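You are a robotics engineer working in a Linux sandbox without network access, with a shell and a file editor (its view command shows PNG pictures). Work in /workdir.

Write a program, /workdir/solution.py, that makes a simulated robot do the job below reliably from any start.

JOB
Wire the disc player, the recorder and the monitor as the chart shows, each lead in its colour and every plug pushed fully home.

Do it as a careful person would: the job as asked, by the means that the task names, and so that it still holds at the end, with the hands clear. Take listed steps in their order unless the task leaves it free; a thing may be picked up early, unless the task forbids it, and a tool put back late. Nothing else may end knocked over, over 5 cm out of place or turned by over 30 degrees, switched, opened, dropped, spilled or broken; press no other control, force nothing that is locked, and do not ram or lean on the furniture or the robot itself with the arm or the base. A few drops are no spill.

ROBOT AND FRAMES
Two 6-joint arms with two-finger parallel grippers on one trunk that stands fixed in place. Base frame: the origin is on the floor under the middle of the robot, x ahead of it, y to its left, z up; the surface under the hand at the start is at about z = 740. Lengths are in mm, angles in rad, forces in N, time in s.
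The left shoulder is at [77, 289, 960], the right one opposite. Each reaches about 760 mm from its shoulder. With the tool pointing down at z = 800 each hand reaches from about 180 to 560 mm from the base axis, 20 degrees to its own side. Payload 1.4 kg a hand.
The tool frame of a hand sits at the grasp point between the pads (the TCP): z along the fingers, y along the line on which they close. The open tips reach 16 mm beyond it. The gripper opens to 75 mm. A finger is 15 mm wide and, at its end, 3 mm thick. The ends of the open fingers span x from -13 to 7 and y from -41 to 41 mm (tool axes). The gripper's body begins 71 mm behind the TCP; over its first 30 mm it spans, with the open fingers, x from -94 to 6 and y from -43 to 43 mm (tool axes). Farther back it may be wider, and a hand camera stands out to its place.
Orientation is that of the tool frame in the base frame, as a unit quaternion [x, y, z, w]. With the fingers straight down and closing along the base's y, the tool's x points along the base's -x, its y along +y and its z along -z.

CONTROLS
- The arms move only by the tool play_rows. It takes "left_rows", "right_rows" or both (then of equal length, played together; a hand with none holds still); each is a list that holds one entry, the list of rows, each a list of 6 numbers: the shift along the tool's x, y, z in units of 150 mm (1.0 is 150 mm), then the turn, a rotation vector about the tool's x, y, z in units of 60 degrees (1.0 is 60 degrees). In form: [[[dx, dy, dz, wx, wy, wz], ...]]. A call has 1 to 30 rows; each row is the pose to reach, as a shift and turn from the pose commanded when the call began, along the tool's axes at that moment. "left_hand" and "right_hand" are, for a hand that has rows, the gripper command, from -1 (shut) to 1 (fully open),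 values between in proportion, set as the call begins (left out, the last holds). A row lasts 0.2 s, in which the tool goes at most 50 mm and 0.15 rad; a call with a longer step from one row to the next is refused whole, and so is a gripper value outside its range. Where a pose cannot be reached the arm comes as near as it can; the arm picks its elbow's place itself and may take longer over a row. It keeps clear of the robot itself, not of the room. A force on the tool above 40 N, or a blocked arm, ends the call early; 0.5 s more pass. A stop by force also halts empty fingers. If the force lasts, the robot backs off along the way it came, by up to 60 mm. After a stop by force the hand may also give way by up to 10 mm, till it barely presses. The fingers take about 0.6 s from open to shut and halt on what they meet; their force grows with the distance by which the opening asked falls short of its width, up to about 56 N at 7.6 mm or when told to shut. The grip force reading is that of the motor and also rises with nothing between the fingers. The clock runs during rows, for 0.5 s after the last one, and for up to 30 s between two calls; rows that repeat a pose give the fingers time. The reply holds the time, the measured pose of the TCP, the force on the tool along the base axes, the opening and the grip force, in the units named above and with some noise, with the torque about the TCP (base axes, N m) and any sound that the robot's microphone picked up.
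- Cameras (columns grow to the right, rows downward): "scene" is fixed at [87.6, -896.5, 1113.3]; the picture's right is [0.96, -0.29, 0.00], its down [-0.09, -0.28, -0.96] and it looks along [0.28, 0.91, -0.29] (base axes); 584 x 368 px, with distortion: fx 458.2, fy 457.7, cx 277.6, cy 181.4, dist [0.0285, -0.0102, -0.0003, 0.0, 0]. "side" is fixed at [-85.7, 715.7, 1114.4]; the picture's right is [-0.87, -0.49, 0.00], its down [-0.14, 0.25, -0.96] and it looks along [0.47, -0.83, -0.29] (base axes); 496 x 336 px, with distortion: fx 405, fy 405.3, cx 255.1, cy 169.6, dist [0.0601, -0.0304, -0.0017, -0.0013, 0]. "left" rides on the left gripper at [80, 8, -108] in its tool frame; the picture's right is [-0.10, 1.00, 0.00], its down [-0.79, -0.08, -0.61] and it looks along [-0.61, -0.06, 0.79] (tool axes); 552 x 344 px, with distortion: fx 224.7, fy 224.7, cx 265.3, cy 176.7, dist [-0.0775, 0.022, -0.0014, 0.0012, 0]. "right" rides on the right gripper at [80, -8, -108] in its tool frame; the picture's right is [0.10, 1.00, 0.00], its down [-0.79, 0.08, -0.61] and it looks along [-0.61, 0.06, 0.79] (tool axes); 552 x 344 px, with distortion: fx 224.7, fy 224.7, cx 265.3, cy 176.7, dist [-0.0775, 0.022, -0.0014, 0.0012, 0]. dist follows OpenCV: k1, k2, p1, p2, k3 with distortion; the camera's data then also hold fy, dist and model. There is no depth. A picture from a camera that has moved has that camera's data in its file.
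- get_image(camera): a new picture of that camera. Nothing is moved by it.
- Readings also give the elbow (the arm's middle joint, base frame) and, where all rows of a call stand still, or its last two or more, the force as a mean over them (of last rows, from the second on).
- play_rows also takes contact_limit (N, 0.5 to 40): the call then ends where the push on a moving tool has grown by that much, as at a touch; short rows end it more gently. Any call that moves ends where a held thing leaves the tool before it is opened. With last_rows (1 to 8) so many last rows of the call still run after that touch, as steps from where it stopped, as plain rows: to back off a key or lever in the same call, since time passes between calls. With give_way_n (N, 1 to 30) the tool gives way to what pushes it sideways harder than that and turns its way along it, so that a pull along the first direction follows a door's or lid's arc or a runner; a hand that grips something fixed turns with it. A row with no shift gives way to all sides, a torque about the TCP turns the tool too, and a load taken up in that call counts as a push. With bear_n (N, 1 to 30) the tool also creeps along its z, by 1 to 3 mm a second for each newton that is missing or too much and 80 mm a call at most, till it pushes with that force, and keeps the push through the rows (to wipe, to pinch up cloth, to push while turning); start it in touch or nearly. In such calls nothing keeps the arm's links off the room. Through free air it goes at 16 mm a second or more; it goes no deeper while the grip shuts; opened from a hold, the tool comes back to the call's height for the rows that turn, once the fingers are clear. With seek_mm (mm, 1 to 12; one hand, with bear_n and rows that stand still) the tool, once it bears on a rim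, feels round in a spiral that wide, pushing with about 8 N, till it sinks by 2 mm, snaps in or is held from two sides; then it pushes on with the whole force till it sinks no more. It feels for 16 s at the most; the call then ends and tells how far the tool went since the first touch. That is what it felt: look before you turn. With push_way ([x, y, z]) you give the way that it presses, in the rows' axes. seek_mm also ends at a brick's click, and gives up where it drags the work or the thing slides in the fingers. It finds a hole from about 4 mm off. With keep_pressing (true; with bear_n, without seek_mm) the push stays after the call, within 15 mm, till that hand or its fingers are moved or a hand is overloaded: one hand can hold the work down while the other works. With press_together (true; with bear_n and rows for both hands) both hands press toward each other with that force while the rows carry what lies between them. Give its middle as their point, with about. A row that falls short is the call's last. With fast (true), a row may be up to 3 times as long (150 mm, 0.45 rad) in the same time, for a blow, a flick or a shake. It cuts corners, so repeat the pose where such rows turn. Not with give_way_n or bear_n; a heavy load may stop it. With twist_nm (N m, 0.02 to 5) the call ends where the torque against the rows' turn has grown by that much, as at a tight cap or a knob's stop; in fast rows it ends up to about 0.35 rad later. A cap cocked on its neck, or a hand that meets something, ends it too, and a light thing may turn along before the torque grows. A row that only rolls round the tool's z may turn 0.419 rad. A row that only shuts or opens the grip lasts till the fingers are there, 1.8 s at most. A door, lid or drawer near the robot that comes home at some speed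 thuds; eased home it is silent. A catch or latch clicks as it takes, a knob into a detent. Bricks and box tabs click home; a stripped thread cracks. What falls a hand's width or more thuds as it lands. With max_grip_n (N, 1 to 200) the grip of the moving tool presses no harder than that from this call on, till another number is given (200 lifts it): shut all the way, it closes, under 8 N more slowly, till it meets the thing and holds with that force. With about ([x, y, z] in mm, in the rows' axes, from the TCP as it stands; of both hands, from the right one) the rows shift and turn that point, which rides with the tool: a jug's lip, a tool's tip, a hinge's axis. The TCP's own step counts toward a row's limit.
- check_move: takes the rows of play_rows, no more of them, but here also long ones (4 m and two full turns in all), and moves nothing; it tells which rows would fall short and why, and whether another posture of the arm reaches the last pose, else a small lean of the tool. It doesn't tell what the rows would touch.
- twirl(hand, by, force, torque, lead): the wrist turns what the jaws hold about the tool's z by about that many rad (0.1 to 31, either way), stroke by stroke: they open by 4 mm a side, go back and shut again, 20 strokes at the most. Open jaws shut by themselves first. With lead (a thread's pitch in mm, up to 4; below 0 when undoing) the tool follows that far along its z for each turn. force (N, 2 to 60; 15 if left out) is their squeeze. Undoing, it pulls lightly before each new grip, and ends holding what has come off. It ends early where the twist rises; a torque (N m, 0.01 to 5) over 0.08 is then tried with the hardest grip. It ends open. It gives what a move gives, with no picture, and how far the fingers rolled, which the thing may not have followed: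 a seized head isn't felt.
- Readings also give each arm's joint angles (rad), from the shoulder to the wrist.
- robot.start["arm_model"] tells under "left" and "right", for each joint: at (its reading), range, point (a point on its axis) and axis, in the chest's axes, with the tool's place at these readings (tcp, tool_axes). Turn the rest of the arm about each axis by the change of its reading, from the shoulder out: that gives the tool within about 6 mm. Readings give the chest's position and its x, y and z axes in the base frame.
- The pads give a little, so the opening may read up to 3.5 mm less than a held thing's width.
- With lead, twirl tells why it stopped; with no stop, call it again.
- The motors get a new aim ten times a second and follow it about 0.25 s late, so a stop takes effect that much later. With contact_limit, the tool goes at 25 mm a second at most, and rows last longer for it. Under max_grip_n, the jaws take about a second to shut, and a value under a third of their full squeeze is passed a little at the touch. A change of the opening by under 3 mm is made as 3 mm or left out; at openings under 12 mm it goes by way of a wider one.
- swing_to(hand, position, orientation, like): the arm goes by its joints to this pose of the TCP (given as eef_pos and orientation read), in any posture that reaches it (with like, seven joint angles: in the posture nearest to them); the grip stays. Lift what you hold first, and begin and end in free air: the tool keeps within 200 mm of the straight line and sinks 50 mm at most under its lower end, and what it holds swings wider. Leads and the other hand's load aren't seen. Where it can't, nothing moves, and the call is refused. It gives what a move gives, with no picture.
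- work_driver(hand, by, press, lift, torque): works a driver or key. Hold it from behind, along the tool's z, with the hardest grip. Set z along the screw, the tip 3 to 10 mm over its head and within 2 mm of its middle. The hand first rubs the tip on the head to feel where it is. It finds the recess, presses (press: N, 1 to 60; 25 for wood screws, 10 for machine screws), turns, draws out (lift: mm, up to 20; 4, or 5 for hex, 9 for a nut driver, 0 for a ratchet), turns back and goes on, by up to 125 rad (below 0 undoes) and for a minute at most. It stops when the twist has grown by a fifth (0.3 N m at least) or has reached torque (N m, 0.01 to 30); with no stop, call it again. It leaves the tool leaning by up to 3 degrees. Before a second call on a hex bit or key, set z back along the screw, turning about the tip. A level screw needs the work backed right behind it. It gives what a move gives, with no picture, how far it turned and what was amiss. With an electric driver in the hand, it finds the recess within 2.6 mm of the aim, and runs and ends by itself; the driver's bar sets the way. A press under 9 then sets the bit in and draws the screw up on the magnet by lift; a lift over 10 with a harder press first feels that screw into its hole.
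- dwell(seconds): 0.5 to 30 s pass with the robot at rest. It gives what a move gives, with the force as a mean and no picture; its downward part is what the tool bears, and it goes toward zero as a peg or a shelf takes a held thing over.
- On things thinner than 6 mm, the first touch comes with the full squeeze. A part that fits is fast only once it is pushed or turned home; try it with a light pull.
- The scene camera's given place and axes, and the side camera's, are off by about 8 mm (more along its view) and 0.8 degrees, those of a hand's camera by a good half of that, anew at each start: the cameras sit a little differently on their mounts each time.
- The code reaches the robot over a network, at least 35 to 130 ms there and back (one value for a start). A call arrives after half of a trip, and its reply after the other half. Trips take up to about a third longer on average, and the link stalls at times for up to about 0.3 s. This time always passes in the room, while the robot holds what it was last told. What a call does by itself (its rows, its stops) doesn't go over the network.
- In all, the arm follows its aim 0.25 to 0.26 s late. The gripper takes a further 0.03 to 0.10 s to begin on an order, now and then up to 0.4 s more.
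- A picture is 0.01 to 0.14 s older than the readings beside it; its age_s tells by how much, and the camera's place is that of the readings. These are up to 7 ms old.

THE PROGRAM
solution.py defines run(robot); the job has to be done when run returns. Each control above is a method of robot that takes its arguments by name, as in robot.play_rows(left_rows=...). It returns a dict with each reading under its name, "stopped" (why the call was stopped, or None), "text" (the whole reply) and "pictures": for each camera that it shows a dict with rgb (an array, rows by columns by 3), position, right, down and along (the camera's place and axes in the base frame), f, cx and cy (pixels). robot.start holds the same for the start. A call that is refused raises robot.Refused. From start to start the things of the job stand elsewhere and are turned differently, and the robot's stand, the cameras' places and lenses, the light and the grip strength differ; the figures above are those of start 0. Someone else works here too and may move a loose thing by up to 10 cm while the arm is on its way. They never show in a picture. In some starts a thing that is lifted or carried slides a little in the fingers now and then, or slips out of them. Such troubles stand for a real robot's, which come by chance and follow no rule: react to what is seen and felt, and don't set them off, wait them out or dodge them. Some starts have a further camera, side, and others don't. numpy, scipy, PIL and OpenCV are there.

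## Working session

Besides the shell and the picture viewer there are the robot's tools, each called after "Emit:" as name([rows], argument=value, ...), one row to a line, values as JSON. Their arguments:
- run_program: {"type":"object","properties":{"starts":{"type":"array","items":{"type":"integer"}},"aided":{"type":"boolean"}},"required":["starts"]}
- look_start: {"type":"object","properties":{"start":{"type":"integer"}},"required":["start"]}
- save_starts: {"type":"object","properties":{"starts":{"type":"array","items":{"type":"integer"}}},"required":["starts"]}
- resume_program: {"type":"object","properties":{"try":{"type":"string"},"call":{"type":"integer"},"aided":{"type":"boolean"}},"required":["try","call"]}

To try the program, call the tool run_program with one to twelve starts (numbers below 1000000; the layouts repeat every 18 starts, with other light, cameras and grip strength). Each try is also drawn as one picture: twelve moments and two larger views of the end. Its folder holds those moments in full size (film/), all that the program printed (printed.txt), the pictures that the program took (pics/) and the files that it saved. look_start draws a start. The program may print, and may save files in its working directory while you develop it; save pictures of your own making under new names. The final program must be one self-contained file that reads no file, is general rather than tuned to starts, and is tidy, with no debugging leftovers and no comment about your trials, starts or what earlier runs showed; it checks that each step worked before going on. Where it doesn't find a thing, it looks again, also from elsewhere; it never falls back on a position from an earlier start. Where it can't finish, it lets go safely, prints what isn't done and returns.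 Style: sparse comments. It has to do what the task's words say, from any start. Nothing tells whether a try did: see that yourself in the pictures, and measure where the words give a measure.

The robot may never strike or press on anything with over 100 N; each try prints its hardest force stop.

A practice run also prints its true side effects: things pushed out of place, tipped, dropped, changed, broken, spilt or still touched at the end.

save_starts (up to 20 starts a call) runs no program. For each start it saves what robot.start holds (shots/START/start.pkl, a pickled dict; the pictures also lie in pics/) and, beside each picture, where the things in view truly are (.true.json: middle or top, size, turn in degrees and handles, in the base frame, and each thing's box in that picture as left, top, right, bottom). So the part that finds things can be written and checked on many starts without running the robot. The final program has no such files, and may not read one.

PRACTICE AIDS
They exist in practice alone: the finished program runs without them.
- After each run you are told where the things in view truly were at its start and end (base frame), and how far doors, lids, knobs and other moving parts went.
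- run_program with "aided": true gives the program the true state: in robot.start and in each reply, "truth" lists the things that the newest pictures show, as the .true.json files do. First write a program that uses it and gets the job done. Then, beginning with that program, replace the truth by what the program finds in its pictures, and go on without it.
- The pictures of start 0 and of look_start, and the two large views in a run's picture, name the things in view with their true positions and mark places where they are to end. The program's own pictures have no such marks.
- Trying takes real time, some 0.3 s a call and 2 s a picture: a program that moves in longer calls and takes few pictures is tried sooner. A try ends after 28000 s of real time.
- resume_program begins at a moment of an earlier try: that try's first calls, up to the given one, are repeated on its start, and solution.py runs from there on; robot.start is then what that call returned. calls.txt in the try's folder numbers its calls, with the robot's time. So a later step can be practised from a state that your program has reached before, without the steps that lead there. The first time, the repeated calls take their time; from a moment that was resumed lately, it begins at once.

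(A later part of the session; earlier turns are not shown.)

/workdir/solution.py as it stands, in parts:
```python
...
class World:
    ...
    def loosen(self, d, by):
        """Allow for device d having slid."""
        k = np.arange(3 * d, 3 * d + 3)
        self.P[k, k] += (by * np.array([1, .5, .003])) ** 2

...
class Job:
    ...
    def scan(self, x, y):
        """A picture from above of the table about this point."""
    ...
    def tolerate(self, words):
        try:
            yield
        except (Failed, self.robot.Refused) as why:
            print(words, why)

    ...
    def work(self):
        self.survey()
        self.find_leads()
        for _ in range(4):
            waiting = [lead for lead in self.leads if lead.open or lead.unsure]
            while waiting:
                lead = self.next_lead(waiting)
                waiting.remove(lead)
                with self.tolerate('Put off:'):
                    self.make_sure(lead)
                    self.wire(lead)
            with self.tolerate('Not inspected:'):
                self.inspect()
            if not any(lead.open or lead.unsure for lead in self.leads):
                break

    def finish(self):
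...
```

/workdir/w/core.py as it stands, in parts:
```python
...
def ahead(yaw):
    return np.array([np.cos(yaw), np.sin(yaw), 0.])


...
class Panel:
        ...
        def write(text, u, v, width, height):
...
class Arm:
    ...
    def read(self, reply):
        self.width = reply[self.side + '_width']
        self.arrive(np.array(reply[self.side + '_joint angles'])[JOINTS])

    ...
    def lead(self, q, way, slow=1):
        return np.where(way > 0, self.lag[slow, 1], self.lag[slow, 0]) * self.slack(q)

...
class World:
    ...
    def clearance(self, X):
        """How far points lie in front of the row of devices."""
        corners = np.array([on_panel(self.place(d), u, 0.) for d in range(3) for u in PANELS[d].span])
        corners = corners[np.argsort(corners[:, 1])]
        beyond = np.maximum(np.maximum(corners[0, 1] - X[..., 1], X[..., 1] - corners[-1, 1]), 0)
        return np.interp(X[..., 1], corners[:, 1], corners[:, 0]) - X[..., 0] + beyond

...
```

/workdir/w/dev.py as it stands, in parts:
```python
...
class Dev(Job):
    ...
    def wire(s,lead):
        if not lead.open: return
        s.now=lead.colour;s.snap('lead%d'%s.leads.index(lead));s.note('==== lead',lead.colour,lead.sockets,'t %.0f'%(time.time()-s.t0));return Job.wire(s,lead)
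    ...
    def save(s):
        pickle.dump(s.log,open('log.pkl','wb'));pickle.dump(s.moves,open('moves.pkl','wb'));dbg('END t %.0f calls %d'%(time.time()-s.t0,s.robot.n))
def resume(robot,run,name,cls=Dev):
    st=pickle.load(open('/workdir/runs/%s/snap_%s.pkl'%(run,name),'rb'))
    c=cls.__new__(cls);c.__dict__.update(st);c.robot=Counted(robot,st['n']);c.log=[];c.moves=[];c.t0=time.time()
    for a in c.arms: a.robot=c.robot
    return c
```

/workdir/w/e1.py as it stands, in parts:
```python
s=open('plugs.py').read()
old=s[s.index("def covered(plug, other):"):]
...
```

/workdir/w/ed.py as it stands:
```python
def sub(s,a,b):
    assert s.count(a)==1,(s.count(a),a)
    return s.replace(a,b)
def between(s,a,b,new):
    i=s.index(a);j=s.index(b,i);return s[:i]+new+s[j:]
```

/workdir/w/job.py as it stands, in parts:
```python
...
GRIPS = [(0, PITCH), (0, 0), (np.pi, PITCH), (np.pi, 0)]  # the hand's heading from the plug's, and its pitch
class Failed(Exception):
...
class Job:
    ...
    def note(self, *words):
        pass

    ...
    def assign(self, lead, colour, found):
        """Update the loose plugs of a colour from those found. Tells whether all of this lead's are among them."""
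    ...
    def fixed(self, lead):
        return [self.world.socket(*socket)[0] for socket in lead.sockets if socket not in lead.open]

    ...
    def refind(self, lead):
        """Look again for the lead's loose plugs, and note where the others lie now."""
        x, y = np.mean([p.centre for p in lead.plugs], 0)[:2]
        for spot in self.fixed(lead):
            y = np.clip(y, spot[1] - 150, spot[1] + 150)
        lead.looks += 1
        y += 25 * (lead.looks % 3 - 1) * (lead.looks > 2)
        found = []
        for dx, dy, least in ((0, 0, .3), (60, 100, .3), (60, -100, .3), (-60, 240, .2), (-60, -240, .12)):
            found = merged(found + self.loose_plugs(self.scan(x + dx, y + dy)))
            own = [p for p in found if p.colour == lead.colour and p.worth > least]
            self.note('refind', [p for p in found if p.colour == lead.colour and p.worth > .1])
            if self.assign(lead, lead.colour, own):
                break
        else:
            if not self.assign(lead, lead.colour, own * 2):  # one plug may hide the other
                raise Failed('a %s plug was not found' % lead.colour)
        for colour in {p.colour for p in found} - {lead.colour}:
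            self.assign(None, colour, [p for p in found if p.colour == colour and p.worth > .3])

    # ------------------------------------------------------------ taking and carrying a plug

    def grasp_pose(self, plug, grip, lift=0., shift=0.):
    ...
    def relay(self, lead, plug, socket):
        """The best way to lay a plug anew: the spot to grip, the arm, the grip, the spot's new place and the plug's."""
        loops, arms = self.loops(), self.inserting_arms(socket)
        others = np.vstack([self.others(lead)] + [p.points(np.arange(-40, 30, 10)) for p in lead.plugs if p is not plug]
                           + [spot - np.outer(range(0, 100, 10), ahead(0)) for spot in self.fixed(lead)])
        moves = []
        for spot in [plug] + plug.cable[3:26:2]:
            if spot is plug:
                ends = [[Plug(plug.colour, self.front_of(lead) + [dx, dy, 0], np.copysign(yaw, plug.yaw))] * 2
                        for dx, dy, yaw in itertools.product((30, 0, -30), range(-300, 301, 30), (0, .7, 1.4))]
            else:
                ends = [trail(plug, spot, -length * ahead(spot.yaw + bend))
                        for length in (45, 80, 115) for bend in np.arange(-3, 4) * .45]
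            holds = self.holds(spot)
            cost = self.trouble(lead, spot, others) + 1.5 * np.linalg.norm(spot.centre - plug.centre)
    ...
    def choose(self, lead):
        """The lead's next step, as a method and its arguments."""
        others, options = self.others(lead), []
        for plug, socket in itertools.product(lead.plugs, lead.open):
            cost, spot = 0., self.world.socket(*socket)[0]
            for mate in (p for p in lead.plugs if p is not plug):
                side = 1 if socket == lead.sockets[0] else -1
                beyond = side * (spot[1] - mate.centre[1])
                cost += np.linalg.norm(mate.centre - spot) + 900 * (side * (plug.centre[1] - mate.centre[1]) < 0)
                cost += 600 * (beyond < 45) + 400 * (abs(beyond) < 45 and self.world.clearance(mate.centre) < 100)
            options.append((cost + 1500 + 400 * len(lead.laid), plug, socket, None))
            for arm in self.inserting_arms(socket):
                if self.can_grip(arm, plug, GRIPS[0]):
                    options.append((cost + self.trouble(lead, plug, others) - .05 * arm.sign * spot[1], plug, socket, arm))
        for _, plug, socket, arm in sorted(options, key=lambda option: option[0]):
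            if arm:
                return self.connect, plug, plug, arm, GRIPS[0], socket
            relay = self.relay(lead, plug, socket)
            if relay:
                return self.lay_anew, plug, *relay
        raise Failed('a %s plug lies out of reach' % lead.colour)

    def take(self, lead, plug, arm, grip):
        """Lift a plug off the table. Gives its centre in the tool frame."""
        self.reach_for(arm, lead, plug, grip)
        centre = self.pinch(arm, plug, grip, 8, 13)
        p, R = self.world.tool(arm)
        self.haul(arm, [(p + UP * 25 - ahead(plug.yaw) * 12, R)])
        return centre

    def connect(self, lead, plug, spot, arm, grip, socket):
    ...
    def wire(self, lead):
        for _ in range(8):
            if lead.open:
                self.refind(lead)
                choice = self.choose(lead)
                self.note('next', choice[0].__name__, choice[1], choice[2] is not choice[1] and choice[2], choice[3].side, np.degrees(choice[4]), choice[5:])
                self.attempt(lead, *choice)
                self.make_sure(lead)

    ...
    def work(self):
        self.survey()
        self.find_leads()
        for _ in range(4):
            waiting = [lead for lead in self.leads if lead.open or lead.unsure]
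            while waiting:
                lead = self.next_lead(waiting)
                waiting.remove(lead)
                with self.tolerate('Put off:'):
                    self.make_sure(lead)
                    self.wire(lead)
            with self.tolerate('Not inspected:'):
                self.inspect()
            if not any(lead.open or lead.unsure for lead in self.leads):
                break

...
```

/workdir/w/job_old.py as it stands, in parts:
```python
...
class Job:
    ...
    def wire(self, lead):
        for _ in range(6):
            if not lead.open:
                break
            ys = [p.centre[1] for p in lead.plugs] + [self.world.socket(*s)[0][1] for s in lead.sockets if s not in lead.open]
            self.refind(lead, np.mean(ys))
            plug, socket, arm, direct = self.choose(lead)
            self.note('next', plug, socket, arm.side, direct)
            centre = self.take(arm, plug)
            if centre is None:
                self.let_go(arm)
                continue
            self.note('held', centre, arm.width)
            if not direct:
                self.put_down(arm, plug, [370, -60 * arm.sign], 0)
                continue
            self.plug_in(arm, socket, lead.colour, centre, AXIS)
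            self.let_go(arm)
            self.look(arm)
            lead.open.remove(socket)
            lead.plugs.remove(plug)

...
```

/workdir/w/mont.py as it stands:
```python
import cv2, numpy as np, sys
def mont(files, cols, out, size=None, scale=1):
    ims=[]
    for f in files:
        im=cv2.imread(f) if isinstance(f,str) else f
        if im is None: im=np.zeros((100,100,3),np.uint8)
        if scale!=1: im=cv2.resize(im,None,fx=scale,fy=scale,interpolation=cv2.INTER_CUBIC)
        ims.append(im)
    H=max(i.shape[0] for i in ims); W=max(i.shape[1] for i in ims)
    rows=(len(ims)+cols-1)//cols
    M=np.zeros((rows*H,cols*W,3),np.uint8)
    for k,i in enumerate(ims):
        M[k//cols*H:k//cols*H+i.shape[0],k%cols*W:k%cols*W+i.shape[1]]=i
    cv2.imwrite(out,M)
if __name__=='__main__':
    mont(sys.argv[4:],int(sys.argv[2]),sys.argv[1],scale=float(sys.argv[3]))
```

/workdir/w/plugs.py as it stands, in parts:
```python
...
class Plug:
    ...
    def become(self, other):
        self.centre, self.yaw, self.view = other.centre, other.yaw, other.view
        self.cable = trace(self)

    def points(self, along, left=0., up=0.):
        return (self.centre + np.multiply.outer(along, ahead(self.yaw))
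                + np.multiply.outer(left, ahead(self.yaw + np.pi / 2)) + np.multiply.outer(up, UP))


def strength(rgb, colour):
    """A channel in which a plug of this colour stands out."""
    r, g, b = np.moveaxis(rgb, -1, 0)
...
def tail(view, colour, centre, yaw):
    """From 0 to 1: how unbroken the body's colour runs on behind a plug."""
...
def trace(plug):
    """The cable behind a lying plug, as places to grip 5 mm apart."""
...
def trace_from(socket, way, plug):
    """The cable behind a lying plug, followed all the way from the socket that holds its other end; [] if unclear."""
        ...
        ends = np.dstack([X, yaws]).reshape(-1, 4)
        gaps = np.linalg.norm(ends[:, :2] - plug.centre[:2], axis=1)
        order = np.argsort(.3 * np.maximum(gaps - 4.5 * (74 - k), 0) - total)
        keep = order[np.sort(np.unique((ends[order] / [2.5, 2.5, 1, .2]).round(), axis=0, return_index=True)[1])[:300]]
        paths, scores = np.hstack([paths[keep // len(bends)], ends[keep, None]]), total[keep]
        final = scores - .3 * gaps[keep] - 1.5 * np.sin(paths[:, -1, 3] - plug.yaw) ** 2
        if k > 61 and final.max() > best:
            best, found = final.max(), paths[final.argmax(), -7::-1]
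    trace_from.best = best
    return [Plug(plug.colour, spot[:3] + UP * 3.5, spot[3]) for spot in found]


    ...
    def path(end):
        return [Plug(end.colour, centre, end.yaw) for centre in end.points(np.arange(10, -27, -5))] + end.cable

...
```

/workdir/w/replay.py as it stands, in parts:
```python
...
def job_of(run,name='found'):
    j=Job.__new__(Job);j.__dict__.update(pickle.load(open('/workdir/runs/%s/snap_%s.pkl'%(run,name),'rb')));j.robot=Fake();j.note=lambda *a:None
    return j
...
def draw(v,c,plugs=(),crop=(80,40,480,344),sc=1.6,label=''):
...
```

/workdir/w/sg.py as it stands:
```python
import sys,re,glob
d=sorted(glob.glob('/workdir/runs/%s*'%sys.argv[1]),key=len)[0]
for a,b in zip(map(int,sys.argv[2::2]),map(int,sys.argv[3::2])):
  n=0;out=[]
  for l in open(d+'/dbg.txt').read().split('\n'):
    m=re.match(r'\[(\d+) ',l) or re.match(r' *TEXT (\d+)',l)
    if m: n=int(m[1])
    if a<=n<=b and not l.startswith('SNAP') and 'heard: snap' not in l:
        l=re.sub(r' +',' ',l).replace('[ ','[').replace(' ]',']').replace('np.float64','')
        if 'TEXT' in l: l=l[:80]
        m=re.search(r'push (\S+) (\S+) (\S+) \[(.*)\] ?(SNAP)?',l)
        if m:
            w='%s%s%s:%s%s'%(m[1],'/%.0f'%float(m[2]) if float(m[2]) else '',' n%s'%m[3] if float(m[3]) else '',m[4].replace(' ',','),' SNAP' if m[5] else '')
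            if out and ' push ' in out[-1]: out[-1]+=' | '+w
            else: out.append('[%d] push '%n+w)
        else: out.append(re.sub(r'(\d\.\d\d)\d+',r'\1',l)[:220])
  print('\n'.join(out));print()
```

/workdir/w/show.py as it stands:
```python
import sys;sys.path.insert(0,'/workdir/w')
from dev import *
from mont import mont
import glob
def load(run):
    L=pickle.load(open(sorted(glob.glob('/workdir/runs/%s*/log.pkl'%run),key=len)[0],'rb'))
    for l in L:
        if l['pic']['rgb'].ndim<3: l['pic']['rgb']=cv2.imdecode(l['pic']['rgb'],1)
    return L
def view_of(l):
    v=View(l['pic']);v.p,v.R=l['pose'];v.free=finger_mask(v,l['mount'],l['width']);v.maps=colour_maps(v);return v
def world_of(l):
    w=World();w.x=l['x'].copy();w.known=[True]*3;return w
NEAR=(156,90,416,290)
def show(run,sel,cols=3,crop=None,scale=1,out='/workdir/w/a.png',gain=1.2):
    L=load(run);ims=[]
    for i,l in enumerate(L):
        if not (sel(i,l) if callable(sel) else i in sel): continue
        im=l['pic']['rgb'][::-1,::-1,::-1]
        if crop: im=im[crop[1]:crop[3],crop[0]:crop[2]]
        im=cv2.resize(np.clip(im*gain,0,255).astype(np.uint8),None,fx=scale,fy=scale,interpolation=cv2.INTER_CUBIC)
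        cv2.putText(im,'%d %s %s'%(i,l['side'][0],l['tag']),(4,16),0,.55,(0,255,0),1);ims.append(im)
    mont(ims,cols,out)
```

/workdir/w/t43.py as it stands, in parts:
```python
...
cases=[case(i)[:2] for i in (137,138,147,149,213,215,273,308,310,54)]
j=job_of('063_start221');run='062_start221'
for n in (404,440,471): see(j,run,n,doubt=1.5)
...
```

View /workdir/w/a.png

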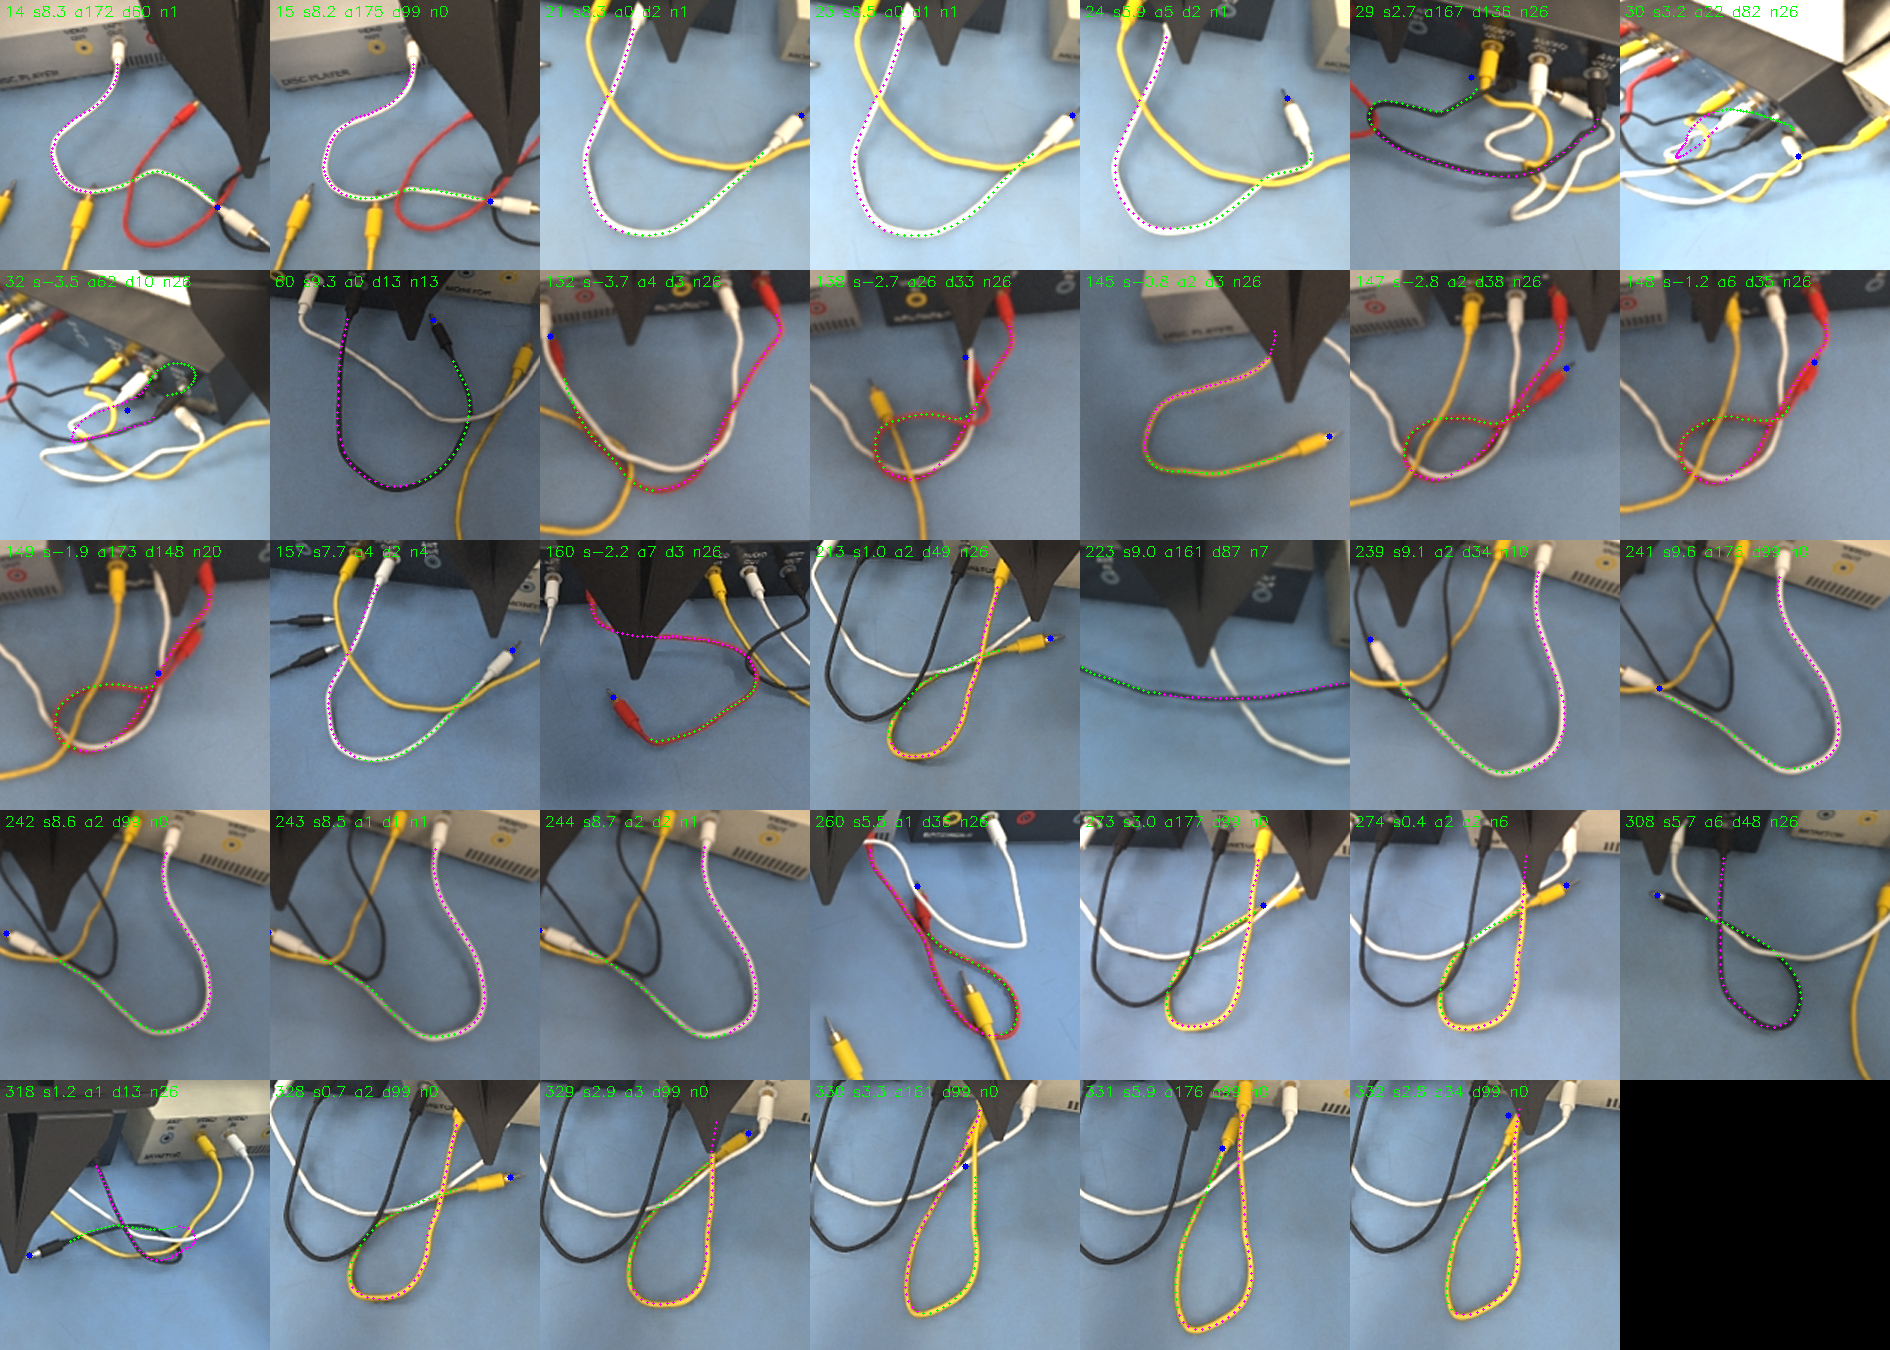

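```bash
cd /workdir/w && cat > e2.py <<'E'
from ed import *
s=open('plugs.py').read()
s=sub(s,"    trace_from.best = best\n","")
s=sub(s,"""        self.cable = trace(self)

""","""        self.cable = trace(self)

    def join(self, socket, way):
        \"\"\"Take the cable as it is traced from the other end, which also tells the plug's tip from its tail.\"\"\"
        self.cable = trace_from(socket, way, self) or self.cable
        if self.cable and (self.centre - self.cable[0].centre) @ ahead(self.yaw) < 0:
            self.yaw -= np.copysign(np.pi, self.yaw)

""")
open('plugs.py','w').write(s)
s=open('job.py').read()
s=sub(s,"        y += 25 * (lead.looks % 3 - 1) * (lead.looks > 2)\n","        y += 35 * (lead.looks % 3 - 1) * (lead.looks > 2)\n")
s=sub(s,"""            self.assign(None, colour, [p for p in found if p.colour == colour and p.worth > .3])
""","""            self.assign(None, colour, [p for p in found if p.colour == colour and p.worth > .3])
        for socket in set(lead.sockets) - set(lead.open):
            lead.plugs[0].join(*self.world.socket(*socket))
""")
s=sub(s,"""                           + [spot - np.outer(range(0, 100, 10), ahead(0)) for spot in self.fixed(lead)])
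""","""                           + [spot - np.outer(range(0, 100, 10), ahead(0)) for spot in self.fixed(lead)]
                           + [spot.centre for spot in plug.cable[38:]])
""")
s=sub(s,"400 * (abs(beyond) < 45 and self.world.clearance(mate.centre) < 100)","400 * (-110 < beyond < 45 and self.world.clearance(mate.centre) < 100)")
s=sub(s,'''"""The lead's next step, as a method and its arguments."""''','''"""The lead's next step, as a method and its arguments; None if no hand can get at it."""''')
s=sub(s,"""                return self.lay_anew, plug, *relay
        raise Failed('a %s plug lies out of reach' % lead.colour)
""","""                return self.lay_anew, plug, *relay
        return None

    def next_step(self, lead):
        for _ in range(3):
            self.refind(lead)
            choice = self.choose(lead)
            if choice:
                return choice
        raise Failed('a %s plug lies out of reach' % lead.colour)
""")
s=sub(s,"""                self.refind(lead)
                choice = self.choose(lead)
                self.note('next'""","""                choice = self.next_step(lead)
                self.note('next'""")
s=sub(s,"""        for _ in range(4):
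            waiting""","""        for _ in range(6):
            waiting""")
open('job.py','w').write(s)
E
python3 e2.py && cat > t46.py <<'E'
from replay import *
import re,os,job_v8
ims=[];tot=0
for d in sorted(glob.glob('/workdir/runs/0[45]*')):
    run=os.path.basename(d)
    if not os.path.exists(d+'/log.pkl'): continue
    S=sorted(int(re.findall(r'_p(\d+)',f)[0]) for f in glob.glob(d+'/snap_p*.pkl'))
    if not S: continue
    L=pickle.load(open(d+'/log.pkl','rb'))
    for n in S:
        j=job_of(run,'p%d'%n);lead=j.cur
        if len(lead.open)!=2 or len(lead.plugs)!=2: continue
        for l in j.leads:
            for k in ('laid','unsure','misses'): l.__dict__.setdefault(k,[])
            l.__dict__.setdefault('looks',0)
        tot+=1
        j.relay=lambda *a:(a[1],j.arms[0],GRIPS[0],a[1],a[1])
        a,b=(cls.choose(j,lead) for cls in (job_v8.Job,Job))
        if a[0].__name__!=b[0].__name__ or a[1] is not b[1] or a[-1]!=b[-1]:
            l=[l for l in L if l['n']>n and l['tag']=='scan'][0];v=view_of(dict(l,pic=dict(l['pic'],rgb=cv2.imdecode(l['pic']['rgb'],1))))
            print(run,n,lead.plugs,a[0].__name__,a[1],a[-1],'->',b[0].__name__,b[1],b[-1])
            ims.append(draw(v,(j.connect,b[1]),lead.plugs,crop=(90,70,470,344),sc=1.1,label='%s %d'%(run[-2:],n)))
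print(tot);mont(ims,4,'a.png')
E
time python3 t46.py
```

```text
051_start23 375 [<yellow 426 -460 -10° w1.69>, <yellow 441 -382 -14° w1.12>] connect <yellow 426 -460 -10° w1.69> (2, 'VIDEO IN') -> connect <yellow 441 -382 -14° w1.12> (1, 'VIDEO OUT')
052_start34 336 [<black 399 -27 20° w2.44>, <black 434 -100 24° w1.67>] connect <black 399 -27 20° w2.44> (1, 'ANT OUT') -> connect <black 434 -100 24° w1.67> (2, 'ANT IN')
184
real	0m21.820s
user	0m21.437s
sys	0m0.460s
```

View /workdir/w/a.png

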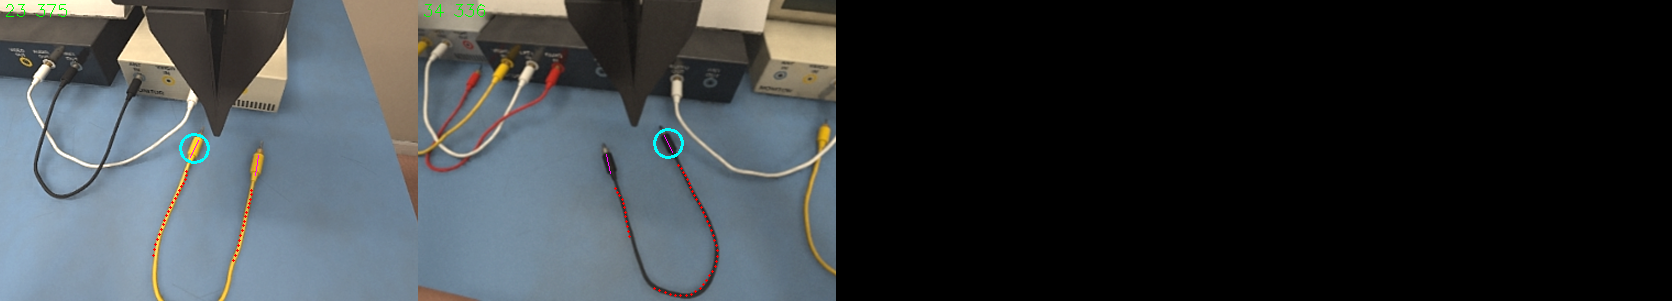

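```bash
cd /workdir/w && cat > s_res.py <<'E'
import sys; sys.path.insert(0,'/workdir/w')
from dev import *
FIRST=False
def run(robot):
    c=resume(robot,'063_start221','found')
    for a in c.arms: a.read(robot.start);a.order=a.q
    for d in range(3): c.world.loosen(d,5)
    for l in c.leads[:5]: l.open=[];l.plugs=[]
    lead=c.leads[5]
    if not FIRST:
        lead.open=[lead.sockets[0]];lead.plugs=[max(lead.plugs,key=lambda p:p.centre[1])];lead.looks=4
    try:
        for _ in range(3):
            with c.tolerate('Put off:'): c.wire(lead)
        c.scan(0,-200);c.finish()
    except (Failed,Cap) as why: print('Stopped',repr(why))
    finally: c.save()
E
cp s_res.py ../solution.py
```

```text
(no output)
```

Emit:
resume_program(try="062_start221", call=499)

```text
start 221: the program ran to its end; ended at 1064 s after 114 calls; force stops 0; side effects: none; picture: runs/064_start221/film.png
truly, at the start (base frame, mm): yellow lead middle [384.0, 371.0, 743.0]; yellow plug middle [497.0, 373.0, 746.0], turned -110.0 degrees; yellow plug middle [470.0, 298.0, 746.0], turned -110.0 degrees; white lead middle [399.0, 49.0, 743.0]; white plug middle [506.0, 72.0, 746.0], turned -99.0 degrees; white plug middle [493.0, -7.0, 746.0], turned -99.0 degrees; red lead middle [275.0, 56.0, 743.0]; red plug middle [361.0, 127.0, 746.0], turned -71.0 degrees; red plug middle [387.0, 52.0, 747.0], turned -71.0 degrees; black lead middle [363.0, -202.0, 744.0]; black plug middle [455.0, -149.0, 746.0], turned -84.0 degrees; black plug middle [468.0, -229.0, 746.0], turned -80.0 degrees; yellow lead middle [358.0, -391.0, 743.0]; yellow plug middle [468.0, -368.0, 746.0], turned -99.0 degrees; yellow plug middle [456.0, -447.0, 746.0], turned -99.0 degrees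; white lead middle [347.0, -217.0, 743.0]
truly, at the end (base frame, mm): yellow lead middle [440.0, 205.0, 764.0]; yellow plug middle [536.0, 290.0, 784.0], turned -91.0 degrees; yellow plug middle [536.0, 120.0, 785.0], turned -90.0 degrees; white lead middle [445.0, 162.0, 764.0]; white plug middle [536.0, 250.0, 785.0], turned -90.0 degrees; white plug middle [536.0, 80.0, 785.0], turned -90.0 degrees; red lead middle [441.0, 123.0, 763.0]; red plug middle [536.0, 210.0, 785.0], turned -90.0 degrees; red plug middle [536.0, 40.0, 785.0], turned -90.0 degrees; black lead middle [433.0, -221.0, 762.0]; black plug middle [533.0, -175.0, 784.0], turned -91.0 degrees; black plug middle [523.0, -276.0, 784.0], turned -93.0 degrees; yellow lead middle [445.0, -197.0, 769.0]; yellow plug middle [536.0, -90.0, 784.0], turned -90.0 degrees; yellow plug middle [524.0, -318.0, 785.0], turned -93.0 degrees; white lead middle [453.0, -236.0, 761.0]
Trying again: a cable lay beside a yellow plug
Trying again: the fingers did not get down beside a yellow lead
Trying again: a yellow lead was missed
```

```bash
cd /workdir/w && python3 sg.py 064_start221 0 200 | cut -c1-230; python3 -c "
from show import *
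show('064_start221',lambda i,l:l['tag'] in('scan','locate'),5,(90,40,470,344),1.0)"
```

```text
[26 #-1] ==== lead yellow ((1, 'VIDEO OUT'), (2, 'VIDEO IN')) t 0
[28 #0] refind [<yellow 464 -325 15° w0.14>]
[30 #1] refind [<yellow 482 -326 -18° w0.70>]
[30 #1] next lay_anew <yellow 482 -326 -18° w1.18> <yellow 363 -291 -5° w0.00> right [0. 28.] (<yellow 324 -268 -9° w0.00>, <yellow 441 -312 -22° w0.00>)
[34 #1] held [-0.9 2.9 11.6] 1.5
 TEXT 38 None ["right hand out of reach, approached as far as the arm can: row 3
[39 #1] move right [297.4 -263.8 803.6] err [2.6 -3.2 -12.2]
[41 #1] move right [380.7 -346.7 920.] err [0.5 3.4 6.2]
[42 #2] refind [<yellow 461 -324 19° w0.26>]
[44 #3] refind [<yellow 471 -321 -13° w1.00>]
[44 #3] next lay_anew <yellow 471 -321 -13° w1.18> <yellow 360 -291 -9° w0.00> right [0. 28.] (<yellow 316 -284 -7° w0.00>, <yellow 427 -310 -11° w0.00>)
[47 #3] move right [355.8 -290. 754.8] err [5.1 0.4 4.8]
[48 #3] held [6.5 -1.3 11.] 1.5
 TEXT 52 None ["right hand out of reach, approached as far as the arm can: row 2
[53 #3] move right [289.9 -279.3 806.9] err [13.4 0. -11.5]
[56 #4] refind [<yellow 463 -314 -3° w0.65>]
[56 #4] next connect <yellow 463 -314 -3° w1.18> False right [0. 28.] ((1, 'VIDEO OUT'),)
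[57 #4] move right [458.6 -313.3 817.3] err [-5.8 2.5 -6.3]
[58 #5] seen [<yellow 466 -313 -3° w0.67>, <yellow 472 -336 12° w0.11>, <yellow 502 -335 7° w0.09>]
[58 #5] shift [0. 0. 0.]
[61 #6] seen [<yellow 466 -314 -3° w0.44>]
[61 #6] fouling 35
[61 #6] FAILED a cable lay beside a yellow plug
[63 #6] move right [434.6 -308.8 816.5] err [3.3 -0.2 7.7]
[66 #7] refind [<yellow 463 -313 -3° w0.60>]
[66 #7] next connect <yellow 463 -313 -3° w1.18> False right [0. 28.] ((1, 'VIDEO OUT'),)
[68 #8] seen [<yellow 466 -314 -3° w0.70>]
[68 #8] shift [0. 0. 0.]
[71 #9] seen [<yellow 463 -314 -2° w0.46>]
[71 #9] fouling 24
[72 #9] move right [458.2 -313.5 754.9] err [5.8 1.8 13.9]
[72 #9] FAILED the fingers did not get down beside a yellow lead
[77 #10] refind [<yellow 467 -315 -4° w0.75>]
[77 #10] next lay_anew <yellow 467 -315 -4° w1.18> <yellow 423 -311 -5° w0.00> right [0. 28.] (<yellow 389 -421 64° w0.00>, <yellow 408 -381 65° w0.00>)
[81 #10] held [4. -0.2 11.9] 5.5
[81 #10] FAILED a yellow lead was missed
[86 #11] refind [<yellow 469 -317 -3° w0.58>]
[86 #11] next lay_anew <yellow 469 -317 -3° w1.18> <yellow 397 -312 -9° w0.00> right [0. 0.] (<yellow 287 -345 7° w0.00>, <yellow 358 -330 13° w0.00>)
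[90 #11] held [4. -0.3 13.1] 2.2
[98 #12] refind [<yellow 354 -285 56° w0.66>]
[98 #12] next connect <yellow 354 -285 56° w1.18> False right [0. 28.] ((1, 'VIDEO OUT'),)
[100 #13] seen [<yellow 353 -285 58° w0.73>]
[100 #13] shift [-13.4 -24.7 -0.]
[102 #13] move right [350.8 -289.4 773.4] err [5.3 -1.3 4.7]
[104 #14] seen [<yellow 353 -285 57° w0.57>]
[104 #14] fouling 0
[106 #14] held [3.6 4.1 11.8] 11.5
[116 #15] tip -2.5
[124 #17] aim [-3.4 -0.4 0.2]
[126] push 3:2.6,-0.2,0.2 | 7:5.9,-0.9,0.4
[127 #17] ENTER yellow (1, 'VIDEO OUT') (0, 0) 5.9 True
[128] push 9 n-0.10:8.1,0.2,1.3 | 11 n-0.10:8.5,0.1,1.3 | 13 n-0.10:10.7,-0.6,1.6 SNAP | 13 n-0.08:11.6,-1.,0.2 SNAP
[132 #17] RESULT (1, 'VIDEO OUT') heard
END t 286 calls 140
```

View /workdir/w/a.png

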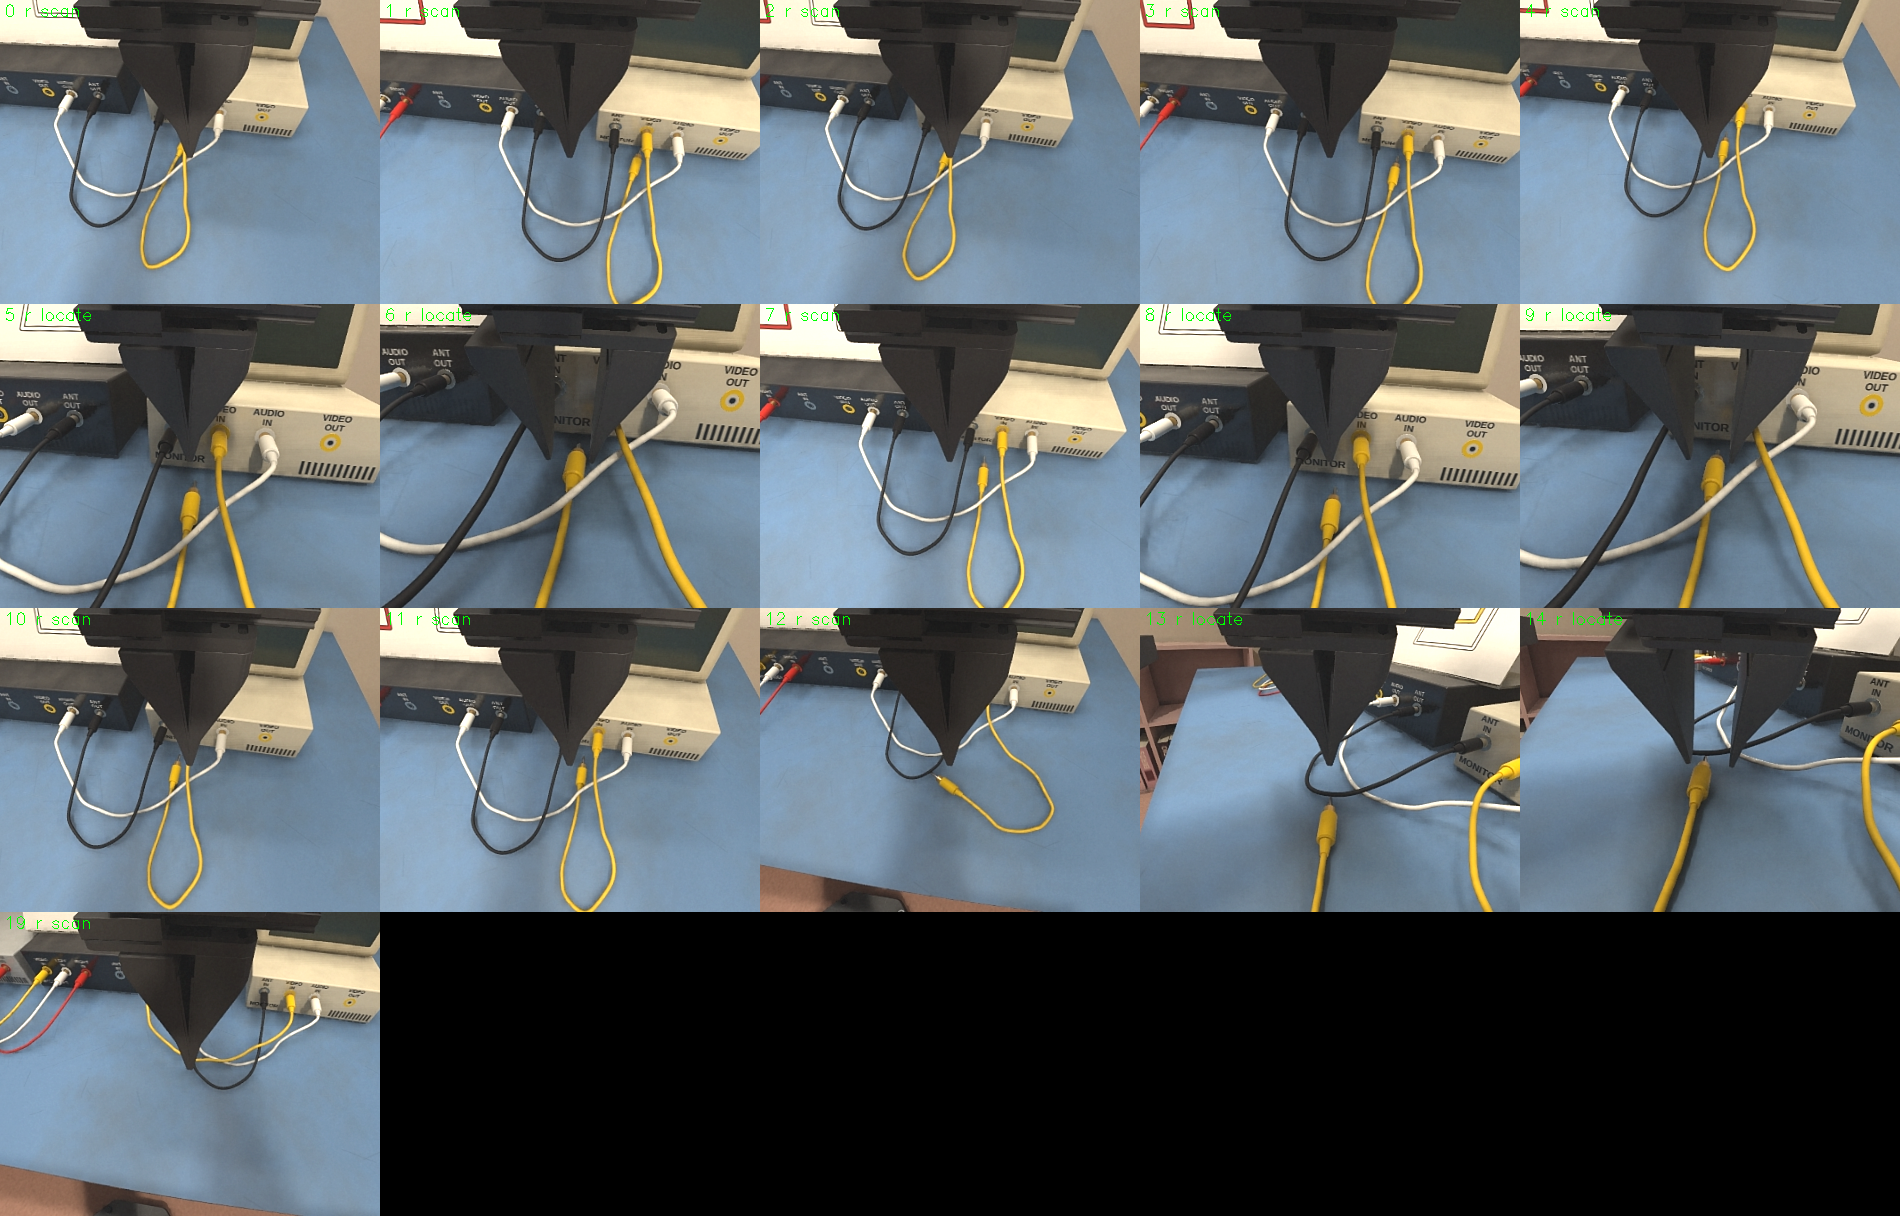

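```bash
cd /workdir/w && sed -i 's/^FIRST=False/FIRST=True/' s_res.py && cp s_res.py ../solution.py
```

```text
(no output)
```

Emit:
resume_program(try="062_start221", call=420)

```text
start 221: the program ran to its end; ended at 980 s after 163 calls; force stops 0; side effects: none; picture: runs/065_start221/film.png
truly, at the start (base frame, mm): yellow lead middle [384.0, 371.0, 743.0]; yellow plug middle [497.0, 373.0, 746.0], turned -110.0 degrees; yellow plug middle [470.0, 298.0, 746.0], turned -110.0 degrees; white lead middle [399.0, 49.0, 743.0]; white plug middle [506.0, 72.0, 746.0], turned -99.0 degrees; white plug middle [493.0, -7.0, 746.0], turned -99.0 degrees; red lead middle [275.0, 56.0, 743.0]; red plug middle [361.0, 127.0, 746.0], turned -71.0 degrees; red plug middle [387.0, 52.0, 747.0], turned -71.0 degrees; black lead middle [363.0, -202.0, 744.0]; black plug middle [455.0, -149.0, 746.0], turned -84.0 degrees; black plug middle [468.0, -229.0, 746.0], turned -80.0 degrees; yellow lead middle [358.0, -391.0, 743.0]; yellow plug middle [468.0, -368.0, 746.0], turned -99.0 degrees; yellow plug middle [456.0, -447.0, 746.0], turned -99.0 degrees; white lead middle [347.0, -217.0, 743.0]
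truly, at the end (base frame, mm): yellow lead middle [440.0, 205.0, 764.0]; yellow plug middle [536.0, 290.0, 784.0], turned -91.0 degrees; yellow plug middle [536.0, 120.0, 785.0], turned -90.0 degrees; white lead middle [445.0, 162.0, 764.0]; white plug middle [536.0, 250.0, 785.0], turned -90.0 degrees; white plug middle [536.0, 80.0, 785.0], turned -90.0 degrees; red lead middle [441.0, 123.0, 763.0]; red plug middle [536.0, 210.0, 785.0], turned -90.0 degrees; red plug middle [536.0, 40.0, 785.0], turned -90.0 degrees; black lead middle [433.0, -222.0, 762.0]; black plug middle [533.0, -175.0, 784.0], turned -90.0 degrees; black plug middle [523.0, -276.0, 784.0], turned -92.0 degrees; yellow lead middle [444.0, -199.0, 770.0]; yellow plug middle [536.0, -90.0, 785.0], turned -89.0 degrees; yellow plug middle [524.0, -318.0, 784.0], turned -91.0 degrees; white lead middle [453.0, -239.0, 760.0]
Trying again: a cable lay beside a yellow plug
```

```bash
cd /workdir/w && cp solution_v8.py ../solution.py && python3 sg.py 065_start221 0 300 | grep -v "seen\|aim\|move right\|push" | cut -c1-200; python3 -c "
from show import *
show('065_start221',lambda i,l:l['tag'] in('scan',),5,(90,40,470,344),1.0)"
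```

```text
[26 #-1] ==== lead yellow ((1, 'VIDEO OUT'), (2, 'VIDEO IN')) t 0
[28 #0] refind [<yellow 439 -383 -12° w0.70>, <yellow 424 -461 -11° w0.68>]
[28 #0] next connect <yellow 439 -383 -12° w1.18> False right [0. 28.] ((1, 'VIDEO OUT'),)
[30 #1] shift [-0.4 -2. 0.]
[33 #2] fouling 0
[35 #2] held [5.1 5.4 12.7] 11.5
[47 #3] tip -5.0
[62 #5] drag [-3.9 -2.6 -9.2]
[63 #5] ENTER yellow (1, 'VIDEO OUT') (0, 0) -5.3 False
[84 #7] drag [1.9 -7.8 -10.3]
[85 #7] ENTER yellow (1, 'VIDEO OUT') (0, 2.2) 0.0 False
[95 #9] ENTER yellow (1, 'VIDEO OUT') (1.7, 0) 8.0 True
[99 #9] RESULT (1, 'VIDEO OUT') heard
[105 #11] refind [<yellow 383 -293 -64° w0.69>]
[105 #11] next connect <yellow 383 -293 -64° w1.69> False right [0. 28.] ((2, 'VIDEO IN'),)
[107 #12] shift [0. 0. 0.]
[110 #13] fouling 59
[110 #13] FAILED a cable lay beside a yellow plug
[115 #14] refind [<yellow 383 -293 -62° w0.71>]
[115 #14] next lay_anew <yellow 383 -293 -62° w1.69> <yellow 330 -158 -92° w0.00> right [180. 28.] (<yellow 333 -43 -104° w0.00>, <yellow 357 -187 -75° w0.00>)
[119 #14] held [-3.2 -2.8 13.3] 1.1
[127 #15] refind [<yellow 341 -187 -84° w0.84>]
[127 #15] next lay_anew <yellow 341 -187 -84° w1.69> False right [0. 0.] (<yellow 368 -131 0° w0.00>, <yellow 368 -131 0° w0.00>)
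[129 #16] look locate right 2 jump [-1.2 0.3 -0.8]
[129 #16] shift [0. 0. 0.]
[132 #17] look locate right 0 jump [0. -0.2 -0.2]
[132 #17] fouling 0
[134 #17] held [3.6 2.2 8.4] 11.5
[145 #18] refind [<yellow 361 -184 -61° w0.73>]
[145 #18] next connect <yellow 361 -184 -61° w1.69> False right [0. 28.] ((2, 'VIDEO IN'),)
[147 #19] shift [-25. 31.8 -0.]
[151 #20] fouling 32
[153 #20] held [1.9 3.1 9.5] 11.5
[161 #21] tip -0.25
[177 #23] ENTER yellow (2, 'VIDEO IN') (0, 0) 5.3 True
[181 #23] RESULT (2, 'VIDEO IN') heard
END t 387 calls 189
```

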